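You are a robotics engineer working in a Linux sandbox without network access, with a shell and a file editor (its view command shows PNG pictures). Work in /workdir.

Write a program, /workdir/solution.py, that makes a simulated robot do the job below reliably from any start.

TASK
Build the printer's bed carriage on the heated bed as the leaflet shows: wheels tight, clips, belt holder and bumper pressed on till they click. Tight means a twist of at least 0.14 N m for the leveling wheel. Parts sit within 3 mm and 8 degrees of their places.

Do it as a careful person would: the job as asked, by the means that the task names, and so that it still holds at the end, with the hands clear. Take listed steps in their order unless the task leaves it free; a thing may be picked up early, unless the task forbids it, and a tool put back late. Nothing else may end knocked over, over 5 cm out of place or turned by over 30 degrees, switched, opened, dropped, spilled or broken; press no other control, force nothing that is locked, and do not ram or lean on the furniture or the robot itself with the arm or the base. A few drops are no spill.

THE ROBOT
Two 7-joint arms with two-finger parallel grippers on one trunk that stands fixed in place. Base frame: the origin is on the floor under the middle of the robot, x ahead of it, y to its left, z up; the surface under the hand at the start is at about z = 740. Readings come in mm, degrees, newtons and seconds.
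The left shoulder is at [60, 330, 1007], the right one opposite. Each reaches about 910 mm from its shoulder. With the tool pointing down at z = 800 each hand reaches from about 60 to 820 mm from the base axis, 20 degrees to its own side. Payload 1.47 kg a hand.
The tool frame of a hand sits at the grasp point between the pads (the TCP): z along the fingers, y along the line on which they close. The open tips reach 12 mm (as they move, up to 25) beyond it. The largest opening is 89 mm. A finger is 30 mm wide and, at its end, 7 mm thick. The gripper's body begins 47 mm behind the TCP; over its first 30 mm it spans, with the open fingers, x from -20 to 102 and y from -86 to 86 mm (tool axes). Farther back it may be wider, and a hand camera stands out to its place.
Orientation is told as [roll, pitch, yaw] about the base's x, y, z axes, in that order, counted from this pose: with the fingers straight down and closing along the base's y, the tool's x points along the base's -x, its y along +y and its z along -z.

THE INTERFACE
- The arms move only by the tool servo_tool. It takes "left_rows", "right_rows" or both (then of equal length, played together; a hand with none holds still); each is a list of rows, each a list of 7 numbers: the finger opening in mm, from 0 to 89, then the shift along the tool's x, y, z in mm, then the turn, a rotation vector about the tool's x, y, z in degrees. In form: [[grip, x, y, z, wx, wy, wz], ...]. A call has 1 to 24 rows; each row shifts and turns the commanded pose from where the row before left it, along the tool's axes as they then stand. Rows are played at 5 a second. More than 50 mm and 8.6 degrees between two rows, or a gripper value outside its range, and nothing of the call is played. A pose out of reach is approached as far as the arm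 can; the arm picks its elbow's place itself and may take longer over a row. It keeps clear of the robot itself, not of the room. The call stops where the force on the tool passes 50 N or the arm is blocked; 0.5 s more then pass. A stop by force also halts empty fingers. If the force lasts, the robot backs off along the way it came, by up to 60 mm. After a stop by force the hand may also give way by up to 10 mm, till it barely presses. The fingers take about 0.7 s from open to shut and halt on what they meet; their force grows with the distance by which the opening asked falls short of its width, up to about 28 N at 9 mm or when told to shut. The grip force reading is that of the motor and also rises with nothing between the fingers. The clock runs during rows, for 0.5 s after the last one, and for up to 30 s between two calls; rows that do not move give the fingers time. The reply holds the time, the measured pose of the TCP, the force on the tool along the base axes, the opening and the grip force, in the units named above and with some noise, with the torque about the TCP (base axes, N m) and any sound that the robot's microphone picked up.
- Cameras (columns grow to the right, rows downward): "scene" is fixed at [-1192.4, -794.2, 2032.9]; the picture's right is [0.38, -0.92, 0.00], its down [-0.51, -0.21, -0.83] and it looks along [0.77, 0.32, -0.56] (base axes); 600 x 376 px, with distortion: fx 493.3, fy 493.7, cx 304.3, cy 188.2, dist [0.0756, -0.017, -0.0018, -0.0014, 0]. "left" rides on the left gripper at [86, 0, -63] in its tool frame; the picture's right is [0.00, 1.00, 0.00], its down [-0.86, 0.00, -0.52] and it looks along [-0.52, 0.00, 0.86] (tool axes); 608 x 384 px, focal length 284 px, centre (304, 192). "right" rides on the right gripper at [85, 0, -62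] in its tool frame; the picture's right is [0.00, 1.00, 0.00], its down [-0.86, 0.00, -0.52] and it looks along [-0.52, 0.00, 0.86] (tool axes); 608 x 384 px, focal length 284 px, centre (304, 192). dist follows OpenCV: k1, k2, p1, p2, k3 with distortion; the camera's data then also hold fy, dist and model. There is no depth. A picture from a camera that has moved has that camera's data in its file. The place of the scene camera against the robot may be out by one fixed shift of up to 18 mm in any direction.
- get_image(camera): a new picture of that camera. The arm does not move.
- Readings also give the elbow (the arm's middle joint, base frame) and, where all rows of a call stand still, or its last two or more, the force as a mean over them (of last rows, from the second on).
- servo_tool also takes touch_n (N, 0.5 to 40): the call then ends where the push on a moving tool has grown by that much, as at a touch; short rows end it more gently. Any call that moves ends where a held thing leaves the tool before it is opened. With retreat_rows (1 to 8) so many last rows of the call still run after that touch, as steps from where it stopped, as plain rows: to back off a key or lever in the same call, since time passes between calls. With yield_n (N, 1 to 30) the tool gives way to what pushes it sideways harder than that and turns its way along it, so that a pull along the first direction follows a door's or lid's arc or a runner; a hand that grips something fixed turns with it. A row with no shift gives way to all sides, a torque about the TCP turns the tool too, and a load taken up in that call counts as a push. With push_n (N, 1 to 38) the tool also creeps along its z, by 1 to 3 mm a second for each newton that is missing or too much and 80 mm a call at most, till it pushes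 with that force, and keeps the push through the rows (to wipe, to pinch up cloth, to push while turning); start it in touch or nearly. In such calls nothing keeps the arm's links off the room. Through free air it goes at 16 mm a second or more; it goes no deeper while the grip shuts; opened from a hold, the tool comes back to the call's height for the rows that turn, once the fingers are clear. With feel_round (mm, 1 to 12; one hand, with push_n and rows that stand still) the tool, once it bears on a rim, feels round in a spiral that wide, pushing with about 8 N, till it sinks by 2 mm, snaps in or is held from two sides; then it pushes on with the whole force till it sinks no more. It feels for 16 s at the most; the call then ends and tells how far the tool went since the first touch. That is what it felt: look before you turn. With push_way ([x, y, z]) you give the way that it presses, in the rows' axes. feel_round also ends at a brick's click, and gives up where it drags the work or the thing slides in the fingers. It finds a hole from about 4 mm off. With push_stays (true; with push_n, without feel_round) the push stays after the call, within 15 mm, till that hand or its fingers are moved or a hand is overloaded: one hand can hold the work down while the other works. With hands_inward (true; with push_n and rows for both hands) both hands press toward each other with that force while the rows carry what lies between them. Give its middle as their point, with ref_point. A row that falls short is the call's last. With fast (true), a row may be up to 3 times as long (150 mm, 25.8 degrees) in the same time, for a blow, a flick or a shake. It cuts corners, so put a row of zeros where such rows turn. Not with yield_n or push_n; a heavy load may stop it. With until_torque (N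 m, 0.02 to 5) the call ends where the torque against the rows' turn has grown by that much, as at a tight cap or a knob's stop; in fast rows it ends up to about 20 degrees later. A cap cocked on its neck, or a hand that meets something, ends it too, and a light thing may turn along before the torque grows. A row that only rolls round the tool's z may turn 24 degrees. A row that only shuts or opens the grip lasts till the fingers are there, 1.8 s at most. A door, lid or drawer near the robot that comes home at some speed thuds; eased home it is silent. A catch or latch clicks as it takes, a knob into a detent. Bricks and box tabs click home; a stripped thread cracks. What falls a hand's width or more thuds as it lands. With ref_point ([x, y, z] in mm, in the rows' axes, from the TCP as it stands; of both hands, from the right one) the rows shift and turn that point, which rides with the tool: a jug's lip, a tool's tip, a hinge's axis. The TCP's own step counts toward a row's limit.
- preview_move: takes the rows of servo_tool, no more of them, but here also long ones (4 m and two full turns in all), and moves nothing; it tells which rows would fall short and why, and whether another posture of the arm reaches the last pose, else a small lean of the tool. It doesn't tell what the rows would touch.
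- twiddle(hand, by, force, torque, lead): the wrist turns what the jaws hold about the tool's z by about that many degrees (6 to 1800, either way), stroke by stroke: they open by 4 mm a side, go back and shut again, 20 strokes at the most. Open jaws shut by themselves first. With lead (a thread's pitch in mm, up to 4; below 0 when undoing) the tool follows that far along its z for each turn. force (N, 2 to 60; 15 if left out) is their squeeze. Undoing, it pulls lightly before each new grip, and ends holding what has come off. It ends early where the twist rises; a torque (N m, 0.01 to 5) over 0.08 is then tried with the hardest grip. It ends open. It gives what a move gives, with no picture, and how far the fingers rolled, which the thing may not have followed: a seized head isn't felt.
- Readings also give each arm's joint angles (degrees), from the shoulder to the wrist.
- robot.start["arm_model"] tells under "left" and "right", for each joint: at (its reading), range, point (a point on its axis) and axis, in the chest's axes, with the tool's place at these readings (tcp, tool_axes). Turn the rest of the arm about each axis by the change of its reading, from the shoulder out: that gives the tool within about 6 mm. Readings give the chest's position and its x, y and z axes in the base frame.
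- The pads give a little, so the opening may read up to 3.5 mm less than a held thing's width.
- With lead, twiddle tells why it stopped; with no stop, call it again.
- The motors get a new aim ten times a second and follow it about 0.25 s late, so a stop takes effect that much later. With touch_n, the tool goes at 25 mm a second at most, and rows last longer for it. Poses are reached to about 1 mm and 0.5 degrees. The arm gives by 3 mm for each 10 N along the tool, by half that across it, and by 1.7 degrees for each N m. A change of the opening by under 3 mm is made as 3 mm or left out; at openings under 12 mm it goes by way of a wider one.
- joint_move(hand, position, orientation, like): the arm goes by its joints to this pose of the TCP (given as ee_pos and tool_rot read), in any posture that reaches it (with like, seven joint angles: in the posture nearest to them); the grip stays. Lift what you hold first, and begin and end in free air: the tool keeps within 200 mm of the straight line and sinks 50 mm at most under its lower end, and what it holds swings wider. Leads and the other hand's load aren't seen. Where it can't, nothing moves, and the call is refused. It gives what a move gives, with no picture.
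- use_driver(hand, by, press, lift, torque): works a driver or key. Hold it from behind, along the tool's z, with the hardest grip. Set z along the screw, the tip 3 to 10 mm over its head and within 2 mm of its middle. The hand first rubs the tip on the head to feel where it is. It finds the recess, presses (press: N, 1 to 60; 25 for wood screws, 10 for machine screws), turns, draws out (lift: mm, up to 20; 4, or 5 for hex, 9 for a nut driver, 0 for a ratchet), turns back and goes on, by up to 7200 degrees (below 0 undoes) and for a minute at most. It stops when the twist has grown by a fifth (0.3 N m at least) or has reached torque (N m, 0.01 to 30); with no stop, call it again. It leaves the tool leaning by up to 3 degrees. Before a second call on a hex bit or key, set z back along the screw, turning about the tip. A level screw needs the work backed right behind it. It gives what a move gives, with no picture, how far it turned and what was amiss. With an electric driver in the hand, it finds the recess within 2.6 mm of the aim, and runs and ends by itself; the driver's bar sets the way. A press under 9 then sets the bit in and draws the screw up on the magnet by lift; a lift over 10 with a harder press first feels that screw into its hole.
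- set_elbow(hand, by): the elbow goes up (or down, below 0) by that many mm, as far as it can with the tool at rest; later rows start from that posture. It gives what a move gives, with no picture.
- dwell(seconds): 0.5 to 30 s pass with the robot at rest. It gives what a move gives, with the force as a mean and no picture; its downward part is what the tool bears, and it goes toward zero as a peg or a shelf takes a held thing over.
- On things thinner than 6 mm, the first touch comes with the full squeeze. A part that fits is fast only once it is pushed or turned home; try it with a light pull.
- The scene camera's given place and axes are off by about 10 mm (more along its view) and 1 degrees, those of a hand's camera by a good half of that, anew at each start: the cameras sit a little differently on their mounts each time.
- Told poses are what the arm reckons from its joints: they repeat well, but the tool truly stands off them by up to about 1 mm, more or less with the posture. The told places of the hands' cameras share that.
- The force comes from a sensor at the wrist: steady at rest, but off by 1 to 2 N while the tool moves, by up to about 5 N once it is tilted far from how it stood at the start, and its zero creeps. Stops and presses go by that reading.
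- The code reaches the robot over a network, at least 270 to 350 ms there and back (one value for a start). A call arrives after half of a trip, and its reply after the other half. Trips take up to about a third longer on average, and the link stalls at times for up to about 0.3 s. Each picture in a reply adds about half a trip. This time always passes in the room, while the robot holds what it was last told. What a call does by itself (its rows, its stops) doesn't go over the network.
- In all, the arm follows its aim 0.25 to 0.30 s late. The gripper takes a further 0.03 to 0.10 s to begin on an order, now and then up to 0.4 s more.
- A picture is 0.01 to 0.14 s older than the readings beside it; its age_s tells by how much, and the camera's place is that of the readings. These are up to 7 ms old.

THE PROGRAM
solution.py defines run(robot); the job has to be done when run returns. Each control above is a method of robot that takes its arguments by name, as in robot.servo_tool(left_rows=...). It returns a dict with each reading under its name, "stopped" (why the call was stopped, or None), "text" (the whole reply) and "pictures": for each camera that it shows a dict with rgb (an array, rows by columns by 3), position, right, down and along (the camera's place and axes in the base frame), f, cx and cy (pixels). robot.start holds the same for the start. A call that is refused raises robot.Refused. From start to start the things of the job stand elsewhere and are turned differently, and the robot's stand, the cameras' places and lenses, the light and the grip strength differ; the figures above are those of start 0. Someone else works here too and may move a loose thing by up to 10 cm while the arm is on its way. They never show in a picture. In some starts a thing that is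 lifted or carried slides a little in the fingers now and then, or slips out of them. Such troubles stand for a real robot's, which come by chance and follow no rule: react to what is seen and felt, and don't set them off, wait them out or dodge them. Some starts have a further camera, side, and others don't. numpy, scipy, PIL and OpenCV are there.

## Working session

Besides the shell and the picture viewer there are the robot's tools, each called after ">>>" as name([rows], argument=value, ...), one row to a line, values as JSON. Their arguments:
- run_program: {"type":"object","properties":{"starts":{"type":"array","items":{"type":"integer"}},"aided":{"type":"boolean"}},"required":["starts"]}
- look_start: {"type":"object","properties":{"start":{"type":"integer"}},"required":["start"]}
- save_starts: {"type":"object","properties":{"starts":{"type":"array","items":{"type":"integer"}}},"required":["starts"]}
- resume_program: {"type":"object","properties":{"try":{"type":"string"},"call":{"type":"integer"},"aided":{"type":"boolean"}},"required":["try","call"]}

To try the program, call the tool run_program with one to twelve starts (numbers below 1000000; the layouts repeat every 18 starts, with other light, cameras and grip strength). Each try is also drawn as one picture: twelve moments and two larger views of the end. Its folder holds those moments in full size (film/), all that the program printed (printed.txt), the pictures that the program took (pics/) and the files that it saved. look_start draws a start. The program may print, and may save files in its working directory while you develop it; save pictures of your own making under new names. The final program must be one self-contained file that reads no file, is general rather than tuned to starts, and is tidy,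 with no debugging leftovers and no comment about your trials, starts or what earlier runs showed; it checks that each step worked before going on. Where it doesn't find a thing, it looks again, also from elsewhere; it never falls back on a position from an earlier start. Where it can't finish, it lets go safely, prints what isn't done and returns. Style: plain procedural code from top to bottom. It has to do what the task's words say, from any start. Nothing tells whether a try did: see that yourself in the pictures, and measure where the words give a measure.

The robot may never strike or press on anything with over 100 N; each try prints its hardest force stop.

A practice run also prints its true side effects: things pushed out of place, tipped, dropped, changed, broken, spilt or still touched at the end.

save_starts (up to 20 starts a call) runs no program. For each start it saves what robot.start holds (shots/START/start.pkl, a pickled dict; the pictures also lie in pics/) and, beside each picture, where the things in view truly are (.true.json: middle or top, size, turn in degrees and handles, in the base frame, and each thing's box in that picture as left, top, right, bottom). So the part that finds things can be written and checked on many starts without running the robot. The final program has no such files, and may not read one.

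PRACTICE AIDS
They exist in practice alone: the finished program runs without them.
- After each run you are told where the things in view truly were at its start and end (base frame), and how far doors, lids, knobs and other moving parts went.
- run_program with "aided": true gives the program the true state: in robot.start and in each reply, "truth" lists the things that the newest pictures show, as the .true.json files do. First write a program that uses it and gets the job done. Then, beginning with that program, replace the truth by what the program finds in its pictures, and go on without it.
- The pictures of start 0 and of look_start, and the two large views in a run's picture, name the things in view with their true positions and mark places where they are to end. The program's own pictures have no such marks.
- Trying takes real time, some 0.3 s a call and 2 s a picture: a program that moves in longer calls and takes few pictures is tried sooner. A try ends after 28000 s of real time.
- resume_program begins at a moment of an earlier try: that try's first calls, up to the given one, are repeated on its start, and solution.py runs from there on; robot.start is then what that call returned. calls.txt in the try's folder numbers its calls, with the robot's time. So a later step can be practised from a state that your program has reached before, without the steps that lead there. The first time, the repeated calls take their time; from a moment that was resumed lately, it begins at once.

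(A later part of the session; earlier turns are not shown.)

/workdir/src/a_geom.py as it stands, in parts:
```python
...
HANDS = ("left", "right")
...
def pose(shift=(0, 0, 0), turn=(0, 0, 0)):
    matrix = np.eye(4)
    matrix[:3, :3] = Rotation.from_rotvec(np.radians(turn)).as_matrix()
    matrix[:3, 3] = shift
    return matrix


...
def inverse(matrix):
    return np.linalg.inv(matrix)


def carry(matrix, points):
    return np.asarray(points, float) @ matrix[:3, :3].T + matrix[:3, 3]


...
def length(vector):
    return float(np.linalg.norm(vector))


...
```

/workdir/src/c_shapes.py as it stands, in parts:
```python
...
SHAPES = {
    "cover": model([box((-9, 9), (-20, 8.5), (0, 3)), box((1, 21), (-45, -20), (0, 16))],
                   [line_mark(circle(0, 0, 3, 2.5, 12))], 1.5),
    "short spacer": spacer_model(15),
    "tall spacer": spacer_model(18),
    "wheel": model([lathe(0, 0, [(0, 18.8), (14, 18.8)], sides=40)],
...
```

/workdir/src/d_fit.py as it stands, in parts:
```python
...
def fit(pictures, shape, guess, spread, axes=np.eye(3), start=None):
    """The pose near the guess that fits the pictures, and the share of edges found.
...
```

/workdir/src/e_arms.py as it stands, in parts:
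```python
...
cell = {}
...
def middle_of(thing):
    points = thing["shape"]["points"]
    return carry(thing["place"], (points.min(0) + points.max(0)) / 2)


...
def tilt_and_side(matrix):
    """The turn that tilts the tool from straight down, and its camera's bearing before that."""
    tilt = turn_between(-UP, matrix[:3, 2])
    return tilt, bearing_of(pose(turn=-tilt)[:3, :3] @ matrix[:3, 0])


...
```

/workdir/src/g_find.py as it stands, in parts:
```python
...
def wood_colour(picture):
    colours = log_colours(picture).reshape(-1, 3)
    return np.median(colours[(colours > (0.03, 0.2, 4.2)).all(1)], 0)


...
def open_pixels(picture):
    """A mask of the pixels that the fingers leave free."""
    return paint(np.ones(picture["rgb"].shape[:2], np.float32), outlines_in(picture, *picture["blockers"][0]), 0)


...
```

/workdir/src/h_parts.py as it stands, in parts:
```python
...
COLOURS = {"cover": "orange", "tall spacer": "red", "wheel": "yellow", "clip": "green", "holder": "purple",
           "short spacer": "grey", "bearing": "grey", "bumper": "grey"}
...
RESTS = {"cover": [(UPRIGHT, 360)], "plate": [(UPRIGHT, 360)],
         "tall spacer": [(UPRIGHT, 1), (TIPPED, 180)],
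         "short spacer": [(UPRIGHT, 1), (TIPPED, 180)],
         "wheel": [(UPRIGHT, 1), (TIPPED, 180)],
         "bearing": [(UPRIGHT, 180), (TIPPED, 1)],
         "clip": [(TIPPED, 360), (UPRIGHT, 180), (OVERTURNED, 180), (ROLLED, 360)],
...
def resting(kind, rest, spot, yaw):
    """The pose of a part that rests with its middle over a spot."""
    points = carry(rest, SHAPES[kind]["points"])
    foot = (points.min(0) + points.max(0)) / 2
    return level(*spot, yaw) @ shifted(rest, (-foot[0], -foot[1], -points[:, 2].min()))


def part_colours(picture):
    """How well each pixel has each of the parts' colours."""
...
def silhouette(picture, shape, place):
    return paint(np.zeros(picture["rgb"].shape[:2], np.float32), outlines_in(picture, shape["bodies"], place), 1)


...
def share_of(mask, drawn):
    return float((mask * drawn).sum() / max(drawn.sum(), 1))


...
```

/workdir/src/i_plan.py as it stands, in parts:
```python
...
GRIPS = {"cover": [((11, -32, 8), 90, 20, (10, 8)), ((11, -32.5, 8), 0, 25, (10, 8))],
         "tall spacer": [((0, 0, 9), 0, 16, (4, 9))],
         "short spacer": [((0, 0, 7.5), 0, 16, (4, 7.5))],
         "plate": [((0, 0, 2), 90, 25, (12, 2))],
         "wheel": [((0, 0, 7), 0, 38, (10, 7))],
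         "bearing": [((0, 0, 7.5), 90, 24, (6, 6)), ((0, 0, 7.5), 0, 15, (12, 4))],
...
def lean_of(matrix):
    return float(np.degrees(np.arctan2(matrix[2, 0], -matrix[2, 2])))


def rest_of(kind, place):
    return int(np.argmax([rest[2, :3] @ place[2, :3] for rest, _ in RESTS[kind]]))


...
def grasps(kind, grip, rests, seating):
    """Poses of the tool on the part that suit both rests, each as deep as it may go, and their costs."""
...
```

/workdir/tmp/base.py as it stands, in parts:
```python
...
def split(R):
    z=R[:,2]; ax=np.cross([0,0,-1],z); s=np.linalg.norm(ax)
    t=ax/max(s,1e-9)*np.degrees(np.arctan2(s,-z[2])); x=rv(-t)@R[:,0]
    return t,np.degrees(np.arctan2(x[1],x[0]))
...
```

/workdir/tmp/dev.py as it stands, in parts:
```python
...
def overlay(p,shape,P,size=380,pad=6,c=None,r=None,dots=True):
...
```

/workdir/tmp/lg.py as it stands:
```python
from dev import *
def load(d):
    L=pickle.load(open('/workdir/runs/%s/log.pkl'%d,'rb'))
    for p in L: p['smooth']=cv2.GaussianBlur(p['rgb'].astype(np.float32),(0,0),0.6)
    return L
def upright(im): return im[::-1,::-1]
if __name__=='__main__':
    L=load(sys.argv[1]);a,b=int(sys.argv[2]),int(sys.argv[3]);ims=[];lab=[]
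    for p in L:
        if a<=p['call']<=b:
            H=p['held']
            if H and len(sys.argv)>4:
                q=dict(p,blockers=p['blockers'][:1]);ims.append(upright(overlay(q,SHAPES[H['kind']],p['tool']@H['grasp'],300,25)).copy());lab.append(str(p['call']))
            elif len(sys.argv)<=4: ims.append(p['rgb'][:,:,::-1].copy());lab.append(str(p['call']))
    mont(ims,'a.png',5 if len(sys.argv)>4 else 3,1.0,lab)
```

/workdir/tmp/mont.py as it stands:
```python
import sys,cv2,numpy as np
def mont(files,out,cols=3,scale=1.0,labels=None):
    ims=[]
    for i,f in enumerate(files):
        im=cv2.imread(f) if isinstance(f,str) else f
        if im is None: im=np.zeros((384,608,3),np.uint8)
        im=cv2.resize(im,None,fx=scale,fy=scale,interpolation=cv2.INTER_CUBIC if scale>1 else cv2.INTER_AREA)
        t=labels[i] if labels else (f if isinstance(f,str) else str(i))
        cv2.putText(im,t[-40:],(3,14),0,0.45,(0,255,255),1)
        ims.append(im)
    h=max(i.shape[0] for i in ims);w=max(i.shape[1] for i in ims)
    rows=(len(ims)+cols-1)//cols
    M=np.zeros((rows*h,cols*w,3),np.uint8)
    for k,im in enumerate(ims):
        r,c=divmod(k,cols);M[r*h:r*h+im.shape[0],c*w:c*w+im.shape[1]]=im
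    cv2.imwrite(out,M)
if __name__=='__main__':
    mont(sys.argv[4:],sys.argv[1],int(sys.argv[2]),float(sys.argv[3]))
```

View /workdir/start0/pics/000_scene.png

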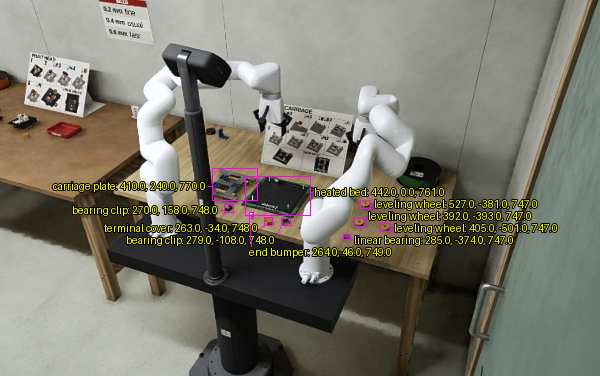

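```bash
cd /workdir; for s in 2 3 4 5 6 7; do echo "--- $s"; grep -E 'SLID|RECOVER|None|enter False' runs/027_start$s/trace.txt | cut -c1-140 | head -24; done
```

```text
--- 2
 253  564 measure wheel None TRUE g wheel [-0.4 -0.9  0. ] y122.0 t0
 253  564 RECOVER <run_path>.Snag: the wheel is not where it was
 487 1084 SLID bearing [-2.3 -1.   0.2] yaw -1 tilt 0 1 w 23.9
 498 1102 measure bearing None TRUE bearing [50.1 18.3  0.5] y-44.0 t149
 498 1102 RECOVER <run_path>.Snag: the bearing is not where it was
 532 1164 SLID bearing [-2.9 -0.6 -0.8] yaw -0 tilt 166 165 w 23.9
 566 1228 SLID clip [1.3 1.4 1.9] yaw -0 tilt 0 0 w 29.4
 606 1300 SLID clip [0.6 1.1 4.2] yaw 1 tilt 90 0 w 29.4
 616 1329 enter False [-11.3  -2.2   6.1]
 618 1331 SLID clip [0.1 1.1 2.8] yaw 1 tilt 90 7 w 29.4
 627 1359 enter False [-12.2  -2.4   5.8]
 629 1360 SLID clip [-1.1  1.7  1.2] yaw 2 tilt 90 7 w 29.4
 663 1421 RECOVER <run_path>.Snag: the clip does not click
--- 3
 148  321 RECOVER <run_path>.Snag: the right hand was stopped on its way
 169  361 RECOVER <run_path>.Snag: the right hand was stopped on its way
 189  400 RECOVER <run_path>.Snag: the right hand was stopped on its way
 209  441 RECOVER <run_path>.Snag: the right hand was stopped on its way
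 227  476 RECOVER <run_path>.Snag: the right hand was stopped on its way
 245  513 RECOVER <run_path>.Snag: the right hand was stopped on its way
 264  550 RECOVER <run_path>.Snag: the right hand was stopped on its way
 286  592 RECOVER <run_path>.Snag: the right hand was stopped on its way
--- 4
 188  394 measure wheel None TRUE bearing [ 61.2 -24.    0. ] y79.0 t0
 188  394 RECOVER <run_path>.Snag: the wheel is not where it was
 270  580 measure wheel None TRUE g wheel [1.6 0.1 0. ] y-89.0 t0
 270  580 RECOVER <run_path>.Snag: the wheel is not where it was
 427  918 measure wheel None TRUE g wheel [0.5 1.6 2.3] y84.0 t0
 568 1230 enter False [-13.2   1.2   5.3]
 615 1309 measure clip None TRUE ng clip [-1.  0.  0.] y0.0 t0
 615 1309 RECOVER <run_path>.Snag: the clip is not where it was
--- 5
--- 6
 187  387 measure wheel None TRUE g wheel [ 0.6 -0.5 -0. ] y-176.0 t0
 187  387 RECOVER <run_path>.Snag: the wheel is not where it was
 220  449 measure wheel None TRUE g wheel [0.2 0.  3.1] y-129.0 t0
 285  598 measure wheel None TRUE g wheel [ 0.3 -0.5  3.1] y135.0 t0
 329  712 measure wheel None TRUE g wheel [ 0.3 -0.1  0. ] y86.0 t0
 329  712 RECOVER <run_path>.Snag: the wheel is not where it was
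 334  723 measure wheel None TRUE g wheel [ 0.5 -0.5  0. ] y86.0 t0
 334  723 RECOVER <run_path>.Snag: the wheel is not where it was
 541 1180 SLID bearing [-0.3 -0.3  2.8] yaw 0 tilt 0 1 w 24.1
 561 1232 RECOVER <run_path>.Snag: no room for the fingers at the clip
 577 1277 SLID clip [ 0.9 -1.2  1.6] yaw 1 tilt 90 2 w 29.7
 770 1618 measure holder None TRUE  spacer [ 112.6 -250.6    8. ] y69.0 t0
 770 1618 RECOVER <run_path>.Snag: the holder is not where it was
--- 7
 187  383 measure wheel None TRUE g wheel [ 0.   0.3 -0. ] y42.0 t0
 187  383 RECOVER <run_path>.Snag: the wheel is not where it was
 276  582 enter False [2.7 1.8 4.8]
 351  753 measure wheel None TRUE g wheel [-0.1  0.3  2.9] y63.0 t0
 396  869 measure wheel None TRUE g wheel [ 26.5 -60.4  -0. ] y-22.0 t0
 396  869 RECOVER <run_path>.Snag: the wheel is not where it was
 540 1158 measure clip None TRUE ng clip [-0.2 -0.6  0.8] y-90.0 t0
```

```bash
cd /workdir; grep -v twist runs/027_start3/trace.txt | cut -c1-230 | sed -n '25,75p'
```

```text
 112  248    > l [554.3  15.5 778.2] F [-0.2  0.1  0.4] w 15.9 {'touch_n': 4.0} stopped in row 12 (left hand): touch; cp now lies on the row's line, as far along as the tool got
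 112  248 enter True [-0.4 -0.3  0.2]
 116  253 measure tall spacer (array([-0.5, -0.3, -0.8]), np.float64(0.0)) TRUE  spacer [ 2.1 -0.6  0.8] y-143.0 t0
 116  253 == tall spacer [-85.  85.]
 116  253 plan right seat [ 807.7 -365.9  740. ] [557.5 184.8 749. ] lean 15/15 cost 2.0
 121  267 measure tall spacer (array([ 0.1,  0.4, -0. ]), np.float64(-0.0)) TRUE  spacer [ 0.2 -0.6  0. ] y98.0 t0
 127  276 held w 14.5
 130  282 kept tall spacer [0.1 0.  0.1] yaw 0 tilt 0 0 w 14.5
 130  282 inhand [0. 0. 0.] free [-1.4 -0.1  0.9] [-0.2 -1.6 -0.2] 0.46 TRUE  spacer [ 0.1  0.3 -0.1] y143.0 t0
 135  290    > r [560.1 188.5 807. ] F [-0.1 -0.1  0.8] w 14.5 {'touch_n': 4.0} stopped in row 10 (right hand): touch; cp now lies on the row's line, as far along as the tool got
 136  298    > r [561.2 188.7 779.4] F [0.  0.1 1.6] w 15.7 {'push_n': 6, 'feel_round': 4} the right tool went since the first touch: [0.2, -0.6, -27.8] stopped in row 3 (right hand): it sank and bears again, or is held from two s
 136  298 enter True [ 1.   0.  -0.3]
 140  303 measure tall spacer (array([ 0.5,  1. , -0.7]), np.float64(-0.0)) TRUE  spacer [ 0.1 -0.9  0.7] y143.0 t0
 140  303 == short spacer [85. 85.]
 140  303 plan right seat [ 761.4 -406.8  740. ] [727.5 185.  752. ] lean 50/50 cost 5.9
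 142  309 measure short spacer (array([ 1.5, -0.4, -0. ]), np.float64(0.0)) TRUE  spacer [-0.9  0.3 -0.5] y150.0 t0
 146  316 held w 14.5
 148  321    > r [724.7 158.2 819.7] F [-0.1  1.1  0.4] w 14.5 {} right hand out of reach, approached as far as the arm can: row 18 (row 18: the arm is stretched; short by 17.0 mm and 2.0 degrees)
 148  321 RECOVER <run_path>.Snag: the right hand was stopped on its way
 153  335    > r [ 752.7 -407.7  769.9] F [-1.9 -0.6  2.7] w 14.5 {'touch_n': 3} stopped in row 17 (right hand): touch; cp now lies on the row's line, as far along as the tool got
 154  335 kept short spacer [ 0.1 -0.2  0.1] yaw 0 tilt 0 0 w 14.5
 158  343 plan right seat [ 762.9 -407.3  740. ] [727.5 185.  752. ] lean 50/50 cost 5.9
 160  345 measure short spacer (array([-1.4,  0.2, -0. ]), np.float64(-0.0)) TRUE  spacer [ 0.5 -0.9 -0.5] y151.0 t0
 167  356 held w 14.5
 169  361    > r [723.2 159.5 818.7] F [-0.5  1.3  0.5] w 14.5 {} right hand out of reach, approached as far as the arm can: row 18 (row 18: the arm is stretched; short by 17.0 mm and 2.0 degrees)
 169  361 RECOVER <run_path>.Snag: the right hand was stopped on its way
 176  377    > r [ 751.2 -406.9  769.8] F [-1.8 -0.7  2.3] w 14.5 {'touch_n': 3} stopped in row 16 (right hand): touch; cp now lies on the row's line, as far along as the tool got
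 177  377 kept short spacer [-1.  -0.5  0.4] yaw 0 tilt 0 0 w 14.5
 181  384 plan right seat [ 761.5 -407.1  740. ] [727.5 185.  752. ] lean 50/50 cost 5.9
 183  387 measure short spacer (array([-0.4,  1.2, -0. ]), np.float64(-0.0)) TRUE  spacer [-0.2 -1.1 -0.5] y151.0 t0
 187  394 held w 14.5
 189  400    > r [723.8 160.6 820.4] F [-0.4  1.1  0.8] w 14.5 {} right hand out of reach, approached as far as the arm can: row 18 (row 18: the arm is stretched; short by 16.0 mm and 2.0 degrees)
 189  400 RECOVER <run_path>.Snag: the right hand was stopped on its way
 194  415    > r [ 752.  -406.1  770.2] F [-1.5 -0.8  2.5] w 14.5 {'touch_n': 3} stopped in row 16 (right hand): touch; cp now lies on the row's line, as far along as the tool got
 195  415 kept short spacer [-0.8 -0.6  0.7] yaw 0 tilt 0 0 w 14.5
 199  422 plan right seat [ 761.2 -405.9  740. ] [727.5 185.  752. ] lean 50/50 cost 5.9
 201  425 measure short spacer (array([-0.1,  0.5, -0. ]), np.float64(-0.0)) TRUE  spacer [-0.1 -0.6 -0.5] y151.0 t0
 207  434 held w 14.5
 209  441    > r [725.4 155.9 820.4] F [-0.3  0.9  1.1] w 14.5 {} right hand out of reach, approached as far as the arm can: row 18 (row 18: the arm is stretched; short by 20.0 mm and 3.0 degrees)
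 209  441 RECOVER <run_path>.Snag: the right hand was stopped on its way
 214  454    > r [ 751.8 -405.2  769.9] F [-2.2 -0.9  2.6] w 14.5 {'touch_n': 3} stopped in row 16 (right hand): touch; cp now lies on the row's line, as far along as the tool got
 215  454 kept short spacer [-0.  -0.3 -0.3] yaw 0 tilt 0 1 w 14.5
 219  461 plan right seat [ 761.1 -405.4  740. ] [727.5 185.  752. ] lean 50/50 cost 5.9
 221  464 measure short spacer (array([ 0.3,  0.7, -0. ]), np.float64(0.0)) TRUE  spacer [-0.4 -0.3 -0.5] y151.0 t0
 225  471 held w 14.5
 227  476    > r [726.3 155.6 818.6] F [0.  1.1 1. ] w 14.5 {} right hand out of reach, approached as far as the arm can: row 18 (row 18: the arm is stretched; short by 20.0 mm and 3.0 degrees)
 227  476 RECOVER <run_path>.Snag: the right hand was stopped on its way
 232  490    > r [ 751.5 -405.   769.6] F [-1.7 -0.6  2.6] w 14.5 {'touch_n': 3} stopped in row 17 (right hand): touch; cp now lies on the row's line, as far along as the tool got
 233  490 kept short spacer [-1.   0.2  0.7] yaw -0 tilt 0 0 w 14.5
 237  498 plan right seat [ 761.4 -404.7  740. ] [727.5 185.  752. ] lean 50/50 cost 5.9
 239  500 measure short spacer (array([-0.1,  0.3, -0. ]), np.float64(-0.0)) TRUE  spacer [-0.3 -0.6 -0.5] y152.0 t0
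```

```bash
cd /workdir
cd tmp; cat > w1.py <<'E'
from lg import *
ims=[];lab=[]
for run,calls in (('027_start2',[253]),('027_start4',[188,270,615]),('027_start6',[187,220,329,770]),('027_start7',[187,540])):
    L=load(run)
    for c in calls:
        p=[q for q in L if q['call']==c][0]
        at=carry(p['tool'],(0,0,60))
        t=min([t for t in p['things'] if t['kind'] in COLOURS],key=lambda t:length(t['place'][:3,3]-at))
        S=SHAPES[t['kind']];cell['wood']={h:wood_colour(p) for h in HANDS}
        turns=RESTS[t['kind']][rest_of(t['kind'],t['place'])][1]>1
        P,s=fit([p],S,t['place'],(3,3,.1,0,0,5*turns))
        col=share_of(part_colours(p)[COLOURS[t['kind']]],silhouette(p,S,P)*open_pixels(p))
        ims.append(overlay(p,S,P,300,20));lab.append('%s %d %.2f c%.2f'%(run[-1],c,s,col))
mont(ims,'a.png',5,1.0,lab)
E
python3 w1.py
```

```text
(no output)
```

View /workdir/tmp/a.png

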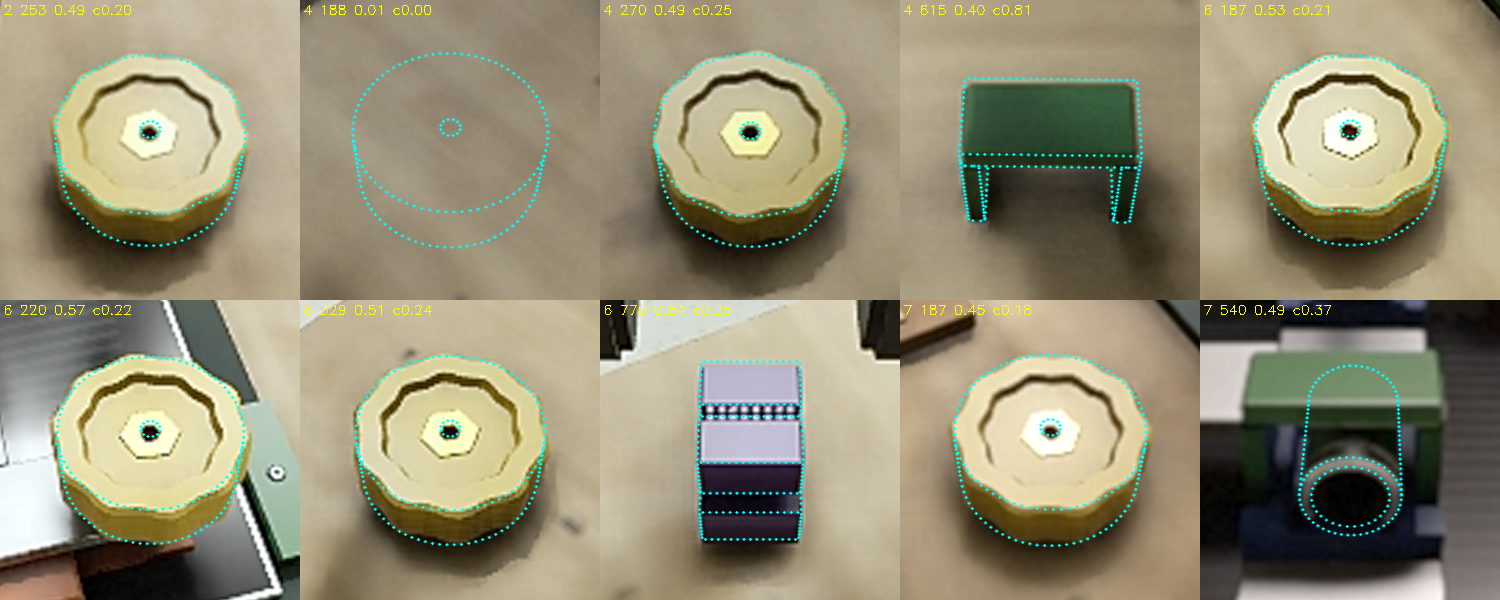

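```bash
cd /workdir/tmp; cat > w2.py <<'E'
from lg import *
import re,collections
res=collections.defaultdict(list)
for run in ['027_start%d'%s for s in (2,4,5,6,7)]:
    L={p['call']:p for p in load(run)}
    for line in open('/workdir/runs/%s/trace.txt'%run):
        m=re.match(r'\s*(\d+)\s+\d+ inhand',line)
        if not m: continue
        p=L[int(m.group(1))];H=p['held'];T=p['tool'];S=SHAPES[H['kind']];q=dict(p,blockers=p['blockers'][:1])
        out=[]
        for sp in ((0.3,.2,3,.1,.3,.3),(0.6,.2,2,.1,.3,.3)):
            P,s=fit([q],S,T@H['grasp'],sp,T[:3,:3]);d=(inverse(T)@P-H['grasp'])[:3,3];out+= [d[0],d[2],s]
        mid=middle_of({'shape':S,'place':T@H['grasp']})
        tt=[t for t in p['truth'] if 'centre' in t and H['kind'] in t['name']]
        tz=min((np.array(t['centre'])-mid for t in tt),key=length)[2] if tt else np.nan
        res[H['kind']].append((run[-1],p['call'],lean_of(T),tz,*out))
for k,v in res.items():
    a=np.array([r[2:] for r in v]);print(k,len(v),'mean',a[:,1:].mean(0),'sd',a[:,1:].std(0))
    for r in v:
        if abs(r[3])>1.6 or abs(r[5])>1.2 or r[6]<0.4: print('    ',r[:2],np.array(r[2:]))
E
python3 w2.py
```

```text
cover 5 mean [-0.25  0.01  0.03  0.9   0.03  0.01  0.89] sd [0.21 0.03 0.28 0.05 0.09 0.23 0.05]
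tall spacer 15 mean [ 0.27 -0.04 -0.65  0.48 -0.24 -0.42  0.52] sd [0.45 0.03 0.51 0.12 0.17 0.46 0.12]
     ('2', 92) [-4.9   0.4  -0.06 -1.3   0.42 -0.32 -0.88  0.45]
     ('2', 136) [15.1   0.52 -0.06 -0.42  0.37 -0.28 -0.21  0.38]
     ('5', 112) [-4.9   0.52  0.01  0.12  0.33  0.04  0.08  0.35]
     ('6', 90) [ 5.    0.11 -0.07 -1.46  0.65 -0.41 -1.08  0.67]
     ('6', 109) [-5.    0.9  -0.04 -1.42  0.67 -0.24 -1.25  0.71]
     ('7', 115) [-4.7   0.4   0.02 -0.31  0.29  0.04 -0.33  0.31]
     ('7', 135) [-9.8   1.2  -0.07 -0.92  0.29 -0.54 -0.12  0.38]
short spacer 5 mean [ 0.03 -0.03  0.26  0.43 -0.1   0.31  0.43] sd [0.11 0.03 0.22 0.09 0.11 0.2  0.09]
     ('4', 147) [15.1   0.11 -0.02  0.54  0.34 -0.09  0.57  0.36]
     ('5', 147) [ 5.   -0.18 -0.04  0.16  0.35 -0.17  0.27  0.33]
plate 5 mean [ 0.3   0.14 -0.41  0.62  0.04 -0.36  0.61] sd [0.3  0.19 0.31 0.05 0.2  0.32 0.04]
wheel 21 mean [ 0.04 -0.02 -0.27  0.35 -0.22 -0.22  0.36] sd [0.41 0.05 0.44 0.08 0.28 0.45 0.06]
     ('2', 340) [-0.1   0.3  -0.06 -0.07  0.35 -0.34  0.19  0.35]
     ('4', 213) [-0.3   0.5  -0.04 -0.02  0.38 -0.23 -0.11  0.39]
     ('4', 289) [ 0.    0.49  0.07 -0.58  0.36  0.57 -0.82  0.4 ]
     ('4', 352) [ 0.3  -0.3  -0.06 -0.15  0.29 -0.4  -0.08  0.31]
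     ('4', 418) [ 0.   -0.6  -0.14 -0.17  0.37 -0.44  0.    0.37]
     ('5', 190) [ 0.    0.   -0.03 -0.42  0.32 -0.34 -0.29  0.3 ]
     ('5', 251) [ 0.3  -0.2  -0.03  0.06  0.34 -0.1   0.11  0.34]
     ('5', 318) [-0.1   0.   -0.09  0.12  0.37 -0.43  0.4   0.38]
     ('6', 425) [ 5.3   0.1   0.02 -0.09  0.31 -0.41 -0.08  0.34]
     ('7', 207) [ 0.4   1.1   0.02 -1.    0.25 -0.43 -1.01  0.32]
     ('7', 272) [-0.1   0.3  -0.03 -0.56  0.28 -0.1  -0.48  0.28]
     ('7', 278) [ 0.   -0.5  -0.05 -1.65  0.23 -0.37 -1.53  0.26]
     ('7', 342) [ 0.1  -0.3   0.05  0.02  0.3   0.15 -0.06  0.31]
     ('7', 408) [-0.1   0.2  -0.01  0.07  0.21 -0.65  0.01  0.3 ]
bearing 15 mean [-0.22  0.01 -1.29  0.79 -0.02 -0.95  0.78] sd [0.74 0.03 1.86 0.16 0.16 1.48 0.16]
     ('2', 487) [ 0.1   0.31  0.01 -4.97  0.86 -0.08 -0.19  0.58]
     ('4', 526) [ 0.   -1.09 -0.04 -3.52  0.5  -0.3  -3.29  0.5 ]
     ('6', 493) [ 0.    0.71 -0.04 -4.54  1.   -0.28 -4.3   1.  ]
     ('6', 520) [ 0.   -0.8  -0.04 -3.55  0.81 -0.26 -3.34  0.83]
     ('6', 541) [ 0.   -2.3   0.05  1.78  0.98  0.21  1.61  0.97]
clip 17 mean [-0.53 -0.06 -0.06  0.55 -0.3   0.16  0.55] sd [0.92 0.03 0.76 0.1  0.15 0.72 0.11]
     ('2', 566) [-0.   -1.89 -0.04  1.35  0.66 -0.1   1.4   0.66]
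     ('2', 606) [-25.    -2.52  -0.11   1.23   0.53  -0.42   1.55   0.57]
     ('2', 618) [-25.9   -0.53  -0.05  -0.35   0.39  -0.22  -0.17   0.4 ]
     ('4', 634) [-0.1  -0.58 -0.05 -1.47  0.62 -0.22 -1.31  0.63]
     ('5', 527) [ 0.   -1.08 -0.03  0.24  0.4  -0.26  0.51  0.39]
     ('7', 641) [ 0.   -0.49 -0.07 -1.38  0.54 -0.56 -0.93  0.41]
bumper 4 mean [  nan -0.06 -0.33  0.83 -0.22 -0.19  0.83] sd [ nan 0.03 0.13 0.14 0.11 0.2  0.15]
holder 4 mean [  nan  0.   -0.85  0.48  0.   -0.84  0.49] sd [ nan 0.01 0.3  0.07 0.06 0.3  0.07]
     ('4', 748) [ 0.2    nan  0.   -1.05  0.38 -0.02 -1.03  0.38]
```

```bash
cd /workdir/tmp; cat > w3.py <<'E'
from dev import *
for k in GRIPS:
    for rests in ([(0,0)] if k!='clip' else [(1,1),(0,1)]):
        P,c=grasps(k,0,rests,True);st=[resting(k,RESTS[k][r][0],(0,0,0),0) for r in rests]
        seen={}
        for p,cc in zip(P,c):
            l=tuple(round(lean_of(s@p)) for s in st);w=0.7-(cc-0.015*np.abs(l).sum())/2
            if l not in seen and (l[0]%15==0 or k=='clip' and rests[0]==0): seen[l]=round(w,2)
        print(k,rests,{l:float(w) for l,w in sorted(seen.items())})
E
python3 w3.py; cat v17.py; cd ..; grep -h 'plan' runs/027_start[4-7]/trace.txt | grep -E ' 748\. ?\]| 771\. ?\]' | cut -c1-130; grep -v twist runs/027_start6/trace.txt | sed -n '/^ 541/,/^ 565/p' | cut -c1-250
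```

```text
cover (0, 0) {(-30, -30): 0.37, (-15, -15): 0.5, (0, 0): 0.67, (15, 15): 0.5, (30, 30): 0.37, (45, 45): 0.32, (60, 60): 0.36}
tall spacer (0, 0) {(-30, -30): 0.68, (-15, -15): 0.7, (0, 0): 0.7, (15, 15): 0.7, (30, 30): 0.68, (45, 45): 0.65, (60, 60): 0.66}
short spacer (0, 0) {(-30, -30): 0.6, (-15, -15): 0.68, (0, 0): 0.7, (15, 15): 0.68, (30, 30): 0.6, (45, 45): 0.59, (60, 60): 0.6}
plate (0, 0) {(-15, -15): 0.7, (0, 0): 0.7, (15, 15): 0.7}
wheel (0, 0) {(-30, -30): 0.41, (-15, -15): 0.55, (0, 0): 0.7, (15, 15): 0.55, (30, 30): 0.41, (45, 45): 0.34, (60, 60): 0.4}
bearing (0, 0) {(-30, -30): 0.23, (-15, -15): 0.34, (0, 0): 0.5, (15, 15): 0.34, (30, 30): 0.23}
clip (1, 1) {(-30, -30): 0.48, (-15, -15): 0.55, (0, 0): 0.67, (15, 15): 0.55, (30, 30): 0.48, (45, 45): 0.44, (60, 60): 0.48}
clip (0, 1) {(65, -25): 0.22}
bumper (0, 0) {(-30, -30): 0.55, (-15, -15): 0.61, (0, 0): 0.69, (15, 15): 0.61, (30, 30): 0.55, (45, 45): 0.53, (60, 60): 0.55}
holder (0, 0) {(-30, -30): 0.46, (-15, -15): 0.57, (0, 0): 0.7, (15, 15): 0.57, (30, 30): 0.46, (45, 45): 0.4, (60, 60): 0.46}
from dev import *
import time
def dry(s):
    cell.update(pickle.load(open('world%d.pkl'%s,'rb')));cell.update(failed=[],busy='left');cell['things']=[t for t in cell['things'] if t['kind']!='bulk']
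    out=[];t0=time.time()
    for kind,on,seat in STEPS:
        base=[t for t in cell['things'] if t['kind']==on][0];goal=base['place']@seat
        try:
            for k in range(4):
                p=plan_next_move(kind,goal);p['part']['place']=p['goal'];cell['busy']=p['hand']
                ls=lean_of(p['start']@p['grasp']),lean_of(p['goal']@p['grasp'])
                if p['cost']>2.5 and kind!='clip' or p['cost']>9: out.append('%s%s:%s%.0f/%.0f c%.1f'%('' if p['seating'] else '~',kind[:2],p['hand'][0],*ls,p['cost']))
                if p['seating']: break
            else: out.append('LOOP')
            p['part']['state']='fitted'
            if kind=='wheel':
                h,g,a,b=turning_range(p['part']);cell['busy']=h
                if a-b<250: out.append('turn %s %.0f l%.0f'%(h[0],a-b,lean_of(g)))
            if kind in('clip','bumper','holder'): cell['busy']=pressing_pose(p['part'])[0]
        except Snag as e: out.append('FAIL %s'%e)
    print(s,'%.0fs'%(time.time()-t0),' | '.join(out))
for s in map(int,sys.argv[1:]): dry(s)
 541 1160 plan left seat [337.4 -69.2 748. ] [524.4 139.7 771.6] lean 65/-25 cost 6.5
 595 1267 plan left RELAY [304.6 144.  748. ] [300.  25. 740.] lean -30/60 cost 7.0
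 664 1396 plan left seat [321.  282.4 748. ] [456.1 140.7 771.6] lean 65/-25 cost 6.0
 500 1065 plan right RELAY [ 533.3 -201.9  748. ] [450. -95. 740.] lean 60/-30 cost 6.3
 559 1168 plan right RELAY [ 299.1 -126.3  748. ] [461. -95. 748.] lean -0/0 cost 7.7
 575 1198 plan right seat [461. -95. 748.] [441.3  57.1 771.4] lean 65/-25 cost 4.3
 610 1255 plan right RELAY [ 272.8 -199.   748. ] [461. -95. 748.] lean -10/-10 cost 8.5
 626 1283 plan right seat [461. -95. 748.] [407.9 141.2 771.4] lean 65/-25 cost 4.5
 554 1214 plan left seat [ 657.1 -221.8  748. ] [575.3 189.9 771.1] lean 65/-25 cost 5.1
 562 1235 plan right seat [ 610.3 -285.2  748. ] [575.3 189.9 771.1] lean 65/-25 cost 6.3
 620 1356 plan right seat [ 434.7 -217.2  748. ] [540.9 106.  771.1] lean 65/-25 cost 6.5
 664 1439 plan right RELAY [ 657.1 -220.1  748. ] [555. -50. 740.] lean -35/55 cost 6.4
 523 1127 plan right seat [ 292.1 -223.3  748. ] [475.3  89.9 771.2] lean 65/-25 cost 5.7
 557 1183 plan right RELAY [ 555.2 -124.2  748. ] [ 435. -125.  740.] lean 55/-35 cost 6.0
 615 1290 plan right RELAY [ 469.2 -199.3  748. ] [ 540. -140.  740.] lean -30/60 cost 6.3
 541 1180 SLID bearing [-0.3 -0.3  2.8] yaw 0 tilt 0 1 w 24.1
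 541 1180 inhand [ 1.6 -0.   0.1] free [ 0.5 -0.   1.3] [-0.  -0.1  0.1] 0.93 TRUE bearing [ 0.4 -1.9 -2.2] y-90.0 t1
 544 1186    > r [506.5 189.2 808. ] F [0.8 0.5 1.3] w 24.1 {'touch_n': 4.0} stopped in row 11 (right hand): touch; cp now lies on the row's line, as far along as the tool got
 545 1204    > r [506.  194.6 807.7] F [ 2.  -5.9  6.3] w 24.1 {'push_n': 6, 'feel_round': 4} the right tool went since the first touch: [-0.5, 5.4, -0.4]
 545 1204 ease [ 1.6 -5.7  5.9]
 550 1209 enter True [-0.6  6.4  1.8]
 554 1214 measure bearing (array([-0.2,  1.9, -1. ]), np.float64(0.5)) TRUE bearing [-0.5  2.1  0.5] y-90.0 t1
 554 1214 == clip [34.3 42. ]
 554 1214 plan left seat [ 657.1 -221.8  748. ] [575.3 189.9 771.1] lean 65/-25 cost 5.1
 561 1232 measure clip (array([-0.3,  0.7, -0. ]), np.float64(1.1)) TRUE ng clip [-0.4 -0.4  0. ] y-161.0 t90
 561 1232 RECOVER <run_path>.Snag: no room for the fingers at the clip
 562 1235 plan right seat [ 610.3 -285.2  748. ] [575.3 189.9 771.1] lean 65/-25 cost 6.3
 569 1261 measure clip (array([ 1. ,  0.9, -0. ]), np.float64(2.6)) TRUE ng clip [-0.7  0.2  0. ] y-109.0 t90
 573 1268 held w 29.7
 577 1277 SLID clip [ 0.9 -1.2  1.6] yaw 1 tilt 90 2 w 29.7
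 577 1277 inhand [0.2 0.  0. ] free [-1.9  0.4  2. ] [-0.6  1.2  1.5] 0.70 TRUE ng clip [ 0.  -0.6 -1.3] y90.0 t2
 582 1285    > r [556.8 190.2 813.8] F [ 0.5 -0.2  1.1] w 29.7 {'touch_n': 4.0} stopped in row 9 (right hand): touch; cp now lies on the row's line, as far along as the tool got
 583 1302    > r [559.8 193.  807.9] F [-8.4  2.9  2.4] w 29.7 {'push_n': 6, 'feel_round': 4} the right tool went since the first touch: [1.8, 1.7, -5.6]
 583 1302 ease [-8.8  3.3  1.7]
 588 1308 enter True [2.7 2.6 1.1]
 592 1313 measure clip (array([ 0.5, -1.4, -0.7]), np.float64(-0.4)) TRUE bearing [ 1.2  3.4 -1.3] y-90.0 t8
 603 1338    > l [575.9 190.8 818.5] F [ 0.  -0.4  1.2] w 0.0 {'touch_n': 4.0} stopped in row 12 (left hand): touch; cp now lies on the row's line, as far along as the tool got
 614 1350    > l [575.4 190.8 816.9] F [-8.1  2.4 31.6] w 0.0 {} heard: snap
 614 1350 ease [-7.3  3.1 31.6]
 620 1356 == clip [  0. -42.]
 620 1356 plan right seat [ 434.7 -217.2  748. ] [540.9 106.  771.1] lean 65/-25 cost 6.5
 627 1378 measure clip (array([ 0.4,  0.5, -0. ]), np.float64(-0.5)) TRUE ng clip [-0.3 -0.3  0. ] y-4.0 t90
 634 1389 held w 29.7
 637 1396 kept clip [ 0.1 -0.1  0.1] yaw -0 tilt 90 1 w 29.7
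 637 1396 inhand [-0.6 -0.4  0. ] free [-3.7 -0.2  2.6] [ 0.8 -0.6  0.3] 0.67 TRUE ng clip [-0.6  0.2  0. ] y90.0 t1
 641 1402    > r [522.3 106.8 813.9] F [ 0.5 -0.5  1.1] w 29.7 {'touch_n': 4.0} stopped in row 8 (right hand): touch; cp now lies on the row's line, as far along as the tool got
 642 1407    > r [525.6 107.9 807.5] F [ 0.  -0.4  1.3] w 29.7 {'push_n': 6, 'feel_round': 4} the right tool went since the first touch: [1.7, 0.9, -6.4] stopped in row 3 (right hand): it sank and bears again, or is held from two sides; cp is n
 642 1407 enter True [3.3 1.5 1.5]
 646 1411 measure clip (array([2. , 2.3, 1. ]), np.float64(0.1)) TRUE ng clip [ 1.  -0.2 -0.1] y90.0 t0
 649 1422    > r [541.4 107.1 818.8] F [ 0.6 -0.3  1.3] w 0.0 {'touch_n': 4.0} stopped in row 12 (right hand): touch; cp now lies on the row's line, as far along as the tool got
 658 1432    > r [540.9 106.9 817.6] F [-4.5 -3.7 24.2] w 0.0 {} heard: snap
 658 1432 ease [-5.  -3.2 23.9]
 664 1439 == clip [-34.3  42. ]
 664 1439 plan right RELAY [ 657.1 -220.1  748. ] [555. -50. 740.] lean -35/55 cost 6.4
 668 1450 measure clip (array([ 0.7, -2.2, -0. ]), np.float64(-0.7)) TRUE ng clip [-1.4  0.9  0.1] y-161.0 t90
 675 1460 held w 29.7
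 679 1472    > r [535.5 -61.4 767.1] F [ 0.7 -0.7  1.3] w 29.7 {'touch_n': 3} stopped in row 17 (right hand): touch; cp now lies on the row's line, as far along as the tool got
 680 1472 kept clip [ 0.1  1.  -0.1] yaw -1 tilt 90 0 w 29.7
 683 1476 plan right seat [555. -50. 740.] [506.7 190.  771.1] lean 0/-0 cost 0.7
 685 1480 measure clip (array([-0.8, -1.2, -0. ]), np.float64(-1.3)) TRUE ng clip [-0.2  0.2  0. ] y120.0 t0
 693 1492 held w 29.7
 696 1495 kept clip [1.  0.3 1.1] yaw 0 tilt 0 0 w 29.7
 696 1495 inhand [-0.4  0.3  0. ] free [-2.5  0.1  3.3] [-0.2  2.8 -0.4] 0.91 TRUE ng clip [ 1.4 -0.4 -1.1] y90.0 t0
 699 1501    > r [508.6 192.4 808.3] F [ 0.8 -0.6  0.5] w 29.7 {'touch_n': 4.0} stopped in row 8 (right hand): touch; cp now lies on the row's line, as far along as the tool got
 700 1509    > r [509.  189.8 803.6] F [0.5 0.2 0.9] w 29.7 {'push_n': 6, 'feel_round': 4} the right tool went since the first touch: [0.3, -2.8, 0.3] stopped in row 3 (right hand): it sank and bears again, or is held from two sides; cp is n
 700 1509 enter True [ 0.4 -2.4  1.3]
 704 1514 measure clip (array([-0.6, -2.1, -2.3]), np.float64(-1.2)) TRUE bearing [1.4 1.2 1.2] y-90.0 t7
 707 1522    > r [508.5 192.2 818.7] F [0.3 0.1 1.2] w 0.0 {'touch_n': 4.0} stopped in row 12 (right hand): touch; cp now lies on the row's line, as far along as the tool got
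 717 1533    > r [507.9 192.6 817.3] F [-2.5 -2.3 21.8] w 0.0 {} heard: snap
 717 1533 ease [-3.  -2.4 21.6]
 723 1540 == bumper [-85.   0.]
 723 1540 plan left seat [452.1 315.  740. ] [457.4 150.  771.1] lean 0/0 cost 0.7
 730 1558 measure bumper (array([-0.,  0.,  0.]), np.float64(-0.0)) TRUE  spacer [  5.9 -81.1   9. ] y69.0 t0
 736 1568 held w 15.8
 739 1571 inhand [-0.4 -0.1 -0. ] free [-0.8 -0.1  0.1] [-0.  -1.1  0. ] 0.96 TRUE ng clip [ 51.3  40.5 -16.2] y90.0 t0
 744 1578    > l [459.9 146.9 808.5] F [-0.3 -0.3  0.6] w 15.8 {'touch_n': 4.0} stopped in row 8 (left hand): touch; cp now lies on the row's line, as far along as the tool got
 745 1584    > l [459.4 147.8 802.4] F [-1.1  0.   2.2] w 15.5 {'push_n': 6, 'feel_round': 4} the left tool went since the first touch: [-0.8, 0.8, -6.0] stopped in row 3 (left hand): it sank and bears again, or is held from two sides; cp is no
 745 1584 enter True [0.  0.2 1.7]
 749 1589 measure bumper (array([-0.9,  0.7,  1.1]), np.float64(-0.0)) TRUE bearing [51.1 42.3 -0.2] y-90.0 t7
 755 1599    > l [459.2 147.8 814.6] F [-0.3 -0.1  0.8] w 0.0 {'touch_n': 4.0} stopped in row 10 (left hand): touch; cp now lies on the row's line, as far along as the tool got
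 762 1606    > l [459.5 147.7 813. ] F [-6.6  2.5 24.8] w 0.0 {} heard: snap
 762 1606 ease [-6.4  3.2 23.9]
 768 1613 == holder [0. 0.]
 768 1613 plan left seat [345.4 484.6 740. ] [543.8 148.  771.1] lean -0/-0 cost 1.0
 770 1618 measure holder None TRUE  spacer [ 112.6 -250.6    8. ] y69.0 t0
 770 1618 RECOVER <run_path>.Snag: the holder is not where it was
 773 1625 plan left seat [345.8 485.  740. ] [543.8 148.  771.1] lean -0/-0 cost 2.0
 777 1634 measure holder (array([ 0.7, -0.2,  0. ]), np.float64(-0.3)) TRUE  spacer [ 111.5 -250.8    8. ] y69.0 t0
 784 1646 held w 18.2
 788 1655 inhand [-0.9  0.  -0. ] free [ 2.  -0.  -1.7] [-0.1  3.4  0. ] 0.62 TRUE e plate [ -0.6  -0.9 -24.4] y-90.0 t0
 793 1663    > l [543.3 147.3 806.6] F [-0.1 -0.3  1.1] w 18.2 {'touch_n': 4.0} stopped in row 8 (left hand): touch; cp now lies on the row's line, as far along as the tool got
 794 1669    > l [541.7 150.4 800.7] F [-0.4 -0.2  1.8] w 18.2 {'push_n': 6, 'feel_round': 4} the left tool went since the first touch: [-1.9, 3.1, -5.8] stopped in row 3 (left hand): it sank and bears again, or is held from two sides; cp is no
 794 1669 enter True [-1.8  3.3  1. ]
 798 1673 measure holder (array([-1.8,  2.2,  0.8]), np.float64(0.0)) TRUE e plate [ 0.3 -1.2 -9.1] y-90.0 t0
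 804 1685    > l [543.9 148.3 817.8] F [-0.2 -0.4  1.2] w 0.0 {'touch_n': 4.0} stopped in row 8 (left hand): touch; cp now lies on the row's line, as far along as the tool got
 810 1692    > l [544.  148.  816.3] F [-5.4  1.  19.6] w 0.0 {} heard: snap
 810 1692 ease [-5.3  1.5 18.6]
 819 1705 END
```

```bash
cd /workdir/tmp; cat > w4.py <<'E'
from lg import *
import re,collections
# total error at entry, in tool axes, with and without the in-hand correction; plate re-fit variants
res=collections.defaultdict(list)
for run in ['027_start%d'%s for s in (2,4,5,6,7)]:
    L={p['call']:p for p in load(run)};felt=False
    for line in open('/workdir/runs/%s/trace.txt'%run):
        m=re.match(r'\s*(\d+)\s+\d+ inhand \[([^]]*)\]',line)
        if m: p=L[int(m.group(1))];corr=np.array(m.group(2).split(),float);felt=False
        if 'feel_round' in line: felt='sank' in line
        m=re.match(r'\s*(\d+)\s+\d+ enter True \[([^]]*)\]',line)
        if m:
            e=np.array(m.group(2).split(),float);T=p['tool'];H=p['held'];k=H['kind']
            e[2]=0;et=T[:3,:3].T@e
            on='bed' if k in('cover','plate') or 'spacer' in k else 'plate'
            B=[t for t in p['things'] if t['kind']==on][0]['place']
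            q=dict(p);P0,s0=fit([q],SHAPES[on],B,(1,1,.05,0,0,.2))
            q['blockers']=p['blockers']+[(SHAPES[t['kind']]['bodies'],t['place']) for t in p['things'] if t['state']=='fitted' and t['kind']!=on]
            P1,s1=fit([q],SHAPES[on],B,(1.5,1.5,.05,0,0,.3))
            at=carry(inverse(B),T[:3,3]);d=T[:3,:3].T@(carry(P1,at)-carry(P0 if s0>.4 else B,at));d0=T[:3,:3].T@(carry(P0,at)-carry(B,at))
            res[k].append('%s%s l%.0f e(%.1f %.1f) c%.1f s%.2f/%.2f d0(%.1f %.1f) d(%.1f %.1f)'%(run[-1],'*' if felt else ' ',lean_of(T),*et[:2],corr[0],s0,s1,*d0[:2],*d[:2]))
for k,v in res.items():
    print(k)
    for r in v:
        if '*' in r or k=='bearing' and 0: print('   ',r)
E
python3 w4.py
```

```text
cover
tall spacer
    2* l-5 e(-2.1 0.5) c-1.0 s0.67/0.68 d0(-0.5 -1.8) d(-0.0 -0.0)
    4* l-5 e(-1.8 -0.7) c-0.6 s0.63/0.63 d0(0.5 -0.2) d(-0.0 0.0)
    4* l5 e(-0.0 -0.4) c-0.6 s0.65/0.65 d0(0.0 -0.1) d(-0.0 0.0)
    5* l5 e(0.2 -0.7) c-1.0 s0.65/0.67 d0(0.3 -0.1) d(-0.0 -0.0)
    5* l-5 e(-2.5 0.4) c-0.6 s0.74/0.73 d0(1.2 0.4) d(0.0 0.0)
    5* l-15 e(-2.0 0.1) c0.2 s0.67/0.70 d0(-0.3 -0.4) d(0.0 -0.0)
    6* l5 e(-0.3 0.5) c-1.4 s0.62/0.67 d0(-0.6 0.3) d(-0.0 -0.1)
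    6* l-5 e(-3.8 -0.4) c-1.6 s0.74/0.74 d0(1.0 -0.5) d(0.0 -0.0)
    6* l5 e(0.1 0.4) c-0.5 s0.70/0.71 d0(0.2 -0.2) d(-0.0 0.0)
    7* l-10 e(-2.2 -0.1) c0.0 s0.57/0.59 d0(0.1 0.6) d(-0.0 0.0)
short spacer
    2* l10 e(1.1 -0.5) c0.0 s0.67/0.70 d0(0.5 0.5) d(0.0 0.0)
plate
wheel
    2* l-0 e(-1.4 1.7) c0.0 s0.56/0.55 d0(0.2 -0.3) d(0.0 -0.0)
    5* l0 e(-1.2 -1.1) c0.0 s0.51/0.52 d0(0.3 0.8) d(-0.0 -0.0)
    5* l0 e(-0.7 -1.3) c0.0 s0.47/0.50 d0(-0.6 0.2) d(-0.0 0.1)
    7* l0 e(0.3 0.7) c0.0 s0.55/0.55 d0(0.8 -0.1) d(0.0 -0.0)
    7* l-0 e(-1.4 -0.9) c0.0 s0.47/0.47 d0(-0.3 0.4) d(0.0 0.0)
bearing
    4* l-0 e(-3.2 -0.4) c-1.0 s0.49/0.54 d0(0.5 -0.5) d(0.0 0.0)
    6* l0 e(1.6 2.8) c-0.7 s0.64/0.63 d0(-0.4 0.3) d(0.0 -0.0)
    7* l-0 e(-3.6 -1.4) c-0.2 s0.48/0.53 d0(0.9 0.2) d(-0.0 0.0)
clip
    2* l-0 e(-1.6 2.7) c1.1 s0.51/0.61 d0(-0.2 -0.7) d(-0.7 -0.0)
    4* l-0 e(-0.7 1.3) c-1.5 s0.47/0.52 d0(-1.2 0.3) d(0.0 -0.0)
    5* l0 e(-0.9 1.3) c0.1 s0.58/0.65 d0(-0.3 -0.1) d(0.0 -0.0)
    5* l-25 e(-1.5 -0.7) c-0.0 s0.53/0.58 d0(0.2 -0.1) d(0.2 0.3)
    6* l-25 e(-3.0 1.5) c-0.6 s0.38/0.60 d0(-1.6 -0.7) d(-1.6 3.1)
    6* l0 e(0.4 2.4) c-0.4 s0.38/0.50 d0(1.4 -2.0) d(1.5 -2.0)
    7* l0 e(-0.7 1.3) c-1.6 s0.42/0.49 d0(-0.6 0.1) d(0.0 0.0)
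bumper
    4* l0 e(-0.8 0.0) c-0.5 s0.48/0.61 d0(0.1 -0.1) d(0.0 0.0)
    6* l0 e(-0.1 -0.2) c-0.4 s0.55/0.66 d0(2.2 1.1) d(-0.0 0.0)
    7* l-15 e(-2.5 0.1) c-0.3 s0.47/0.60 d0(1.1 -0.3) d(0.0 0.0)
holder
    4* l0 e(-2.4 1.1) c0.0 s0.46/0.58 d0(-0.0 -0.4) d(0.0 0.0)
    5* l-20 e(-2.3 -0.8) c-0.9 s0.34/0.43 d0(1.3 0.4) d(1.3 0.5)
    6* l-0 e(-3.3 1.8) c-0.9 s0.53/0.66 d0(-0.0 0.3) d(-0.0 0.0)
    7* l-5 e(-3.1 0.1) c-0.4 s0.53/0.66 d0(-0.6 0.2) d(0.0 0.1)
```

```bash
cd /workdir/tmp; cat > w5.py <<'E'
from lg import *
import re,collections
res=collections.defaultdict(list)
for run in sys.argv[1:]:
    L={p['call']:p for p in load(run)}
    for line in open('/workdir/runs/%s/trace.txt'%run):
        m=re.match(r'\s*(\d+)\s+\d+ inhand \[([^]]*)\]',line)
        if not m: continue
        p=L[int(m.group(1))];T=p['tool'];H=p['held'];k=H['kind']
        if abs(lean_of(T))>16: continue
        on='bed' if k in('cover','plate') or 'spacer' in k else 'plate'
        B=[t for t in p['things'] if t['kind']==on][0]['place']
        q=dict(p);q['blockers']=p['blockers']+[(SHAPES[t['kind']]['bodies'],t['place']) for t in p['things'] if t['state']=='fitted' and t['kind']!=on]
        P1,s1=fit([q],SHAPES[on],B,(1.5,1.5,.05,0,0,.3))
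        mid=middle_of({'shape':SHAPES[k],'place':T@H['grasp']})
        tt=[np.array(t['centre'])-mid for t in p['truth'] if 'centre' in t and k in t['name']]
        tb=[np.array(t['centre'])-P1[:3,3] for t in p['truth'] if 'centre' in t and on in t['name']]
        if not tt or not tb: continue
        a=min(tt,key=length);b=tb[0];R=pose(turn=(0,0,tilt_and_side(T)[1]))[:3,:3]
        if length(a)<6: res[k].append([*(R.T@a)[:2],*(R.T@b)[:2],*(R.T@(a-b))[:2]])
for k,v in res.items():
    v=np.array(v);print('%-13s'%k,len(v),'part',v[:,:2].mean(0),'base',v[:,2:4].mean(0),'rel',v[:,4:].mean(0),'sd',v[:,4:].std(0))
E
python3 w5.py 027_start{2,3,4,5,6,7}
```

```text
wheel         21 part [ 0.09 -0.36] base [ 0.28 -0.37] rel [-0.19  0.01] sd [0.67 0.71]
bearing       14 part [-0.38 -0.26] base [-0.16 -0.28] rel [-0.22  0.02] sd [1.23 0.54]
clip          6 part [ 0.77 -0.27] base [ 0.88 -0.46] rel [-0.11  0.2 ] sd [0.61 0.58]
tall spacer   4 part [ 0.57 -0.03] base [ 0.19 -0.16] rel [0.37 0.13] sd [0.51 0.2 ]
cover         1 part [ 0.22 -0.52] base [-0.14 -0.63] rel [0.36 0.1 ] sd [0. 0.]
short spacer  1 part [ 1.39 -1.73] base [ 1.06 -1.56] rel [ 0.33 -0.17] sd [0. 0.]
plate         1 part [-0.02  0.19] base [0.37 0.52] rel [-0.39 -0.34] sd [0. 0.]
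bumper        1 part [0.14 0.4 ] base [-0.69  0.46] rel [ 0.83 -0.06] sd [0. 0.]
```

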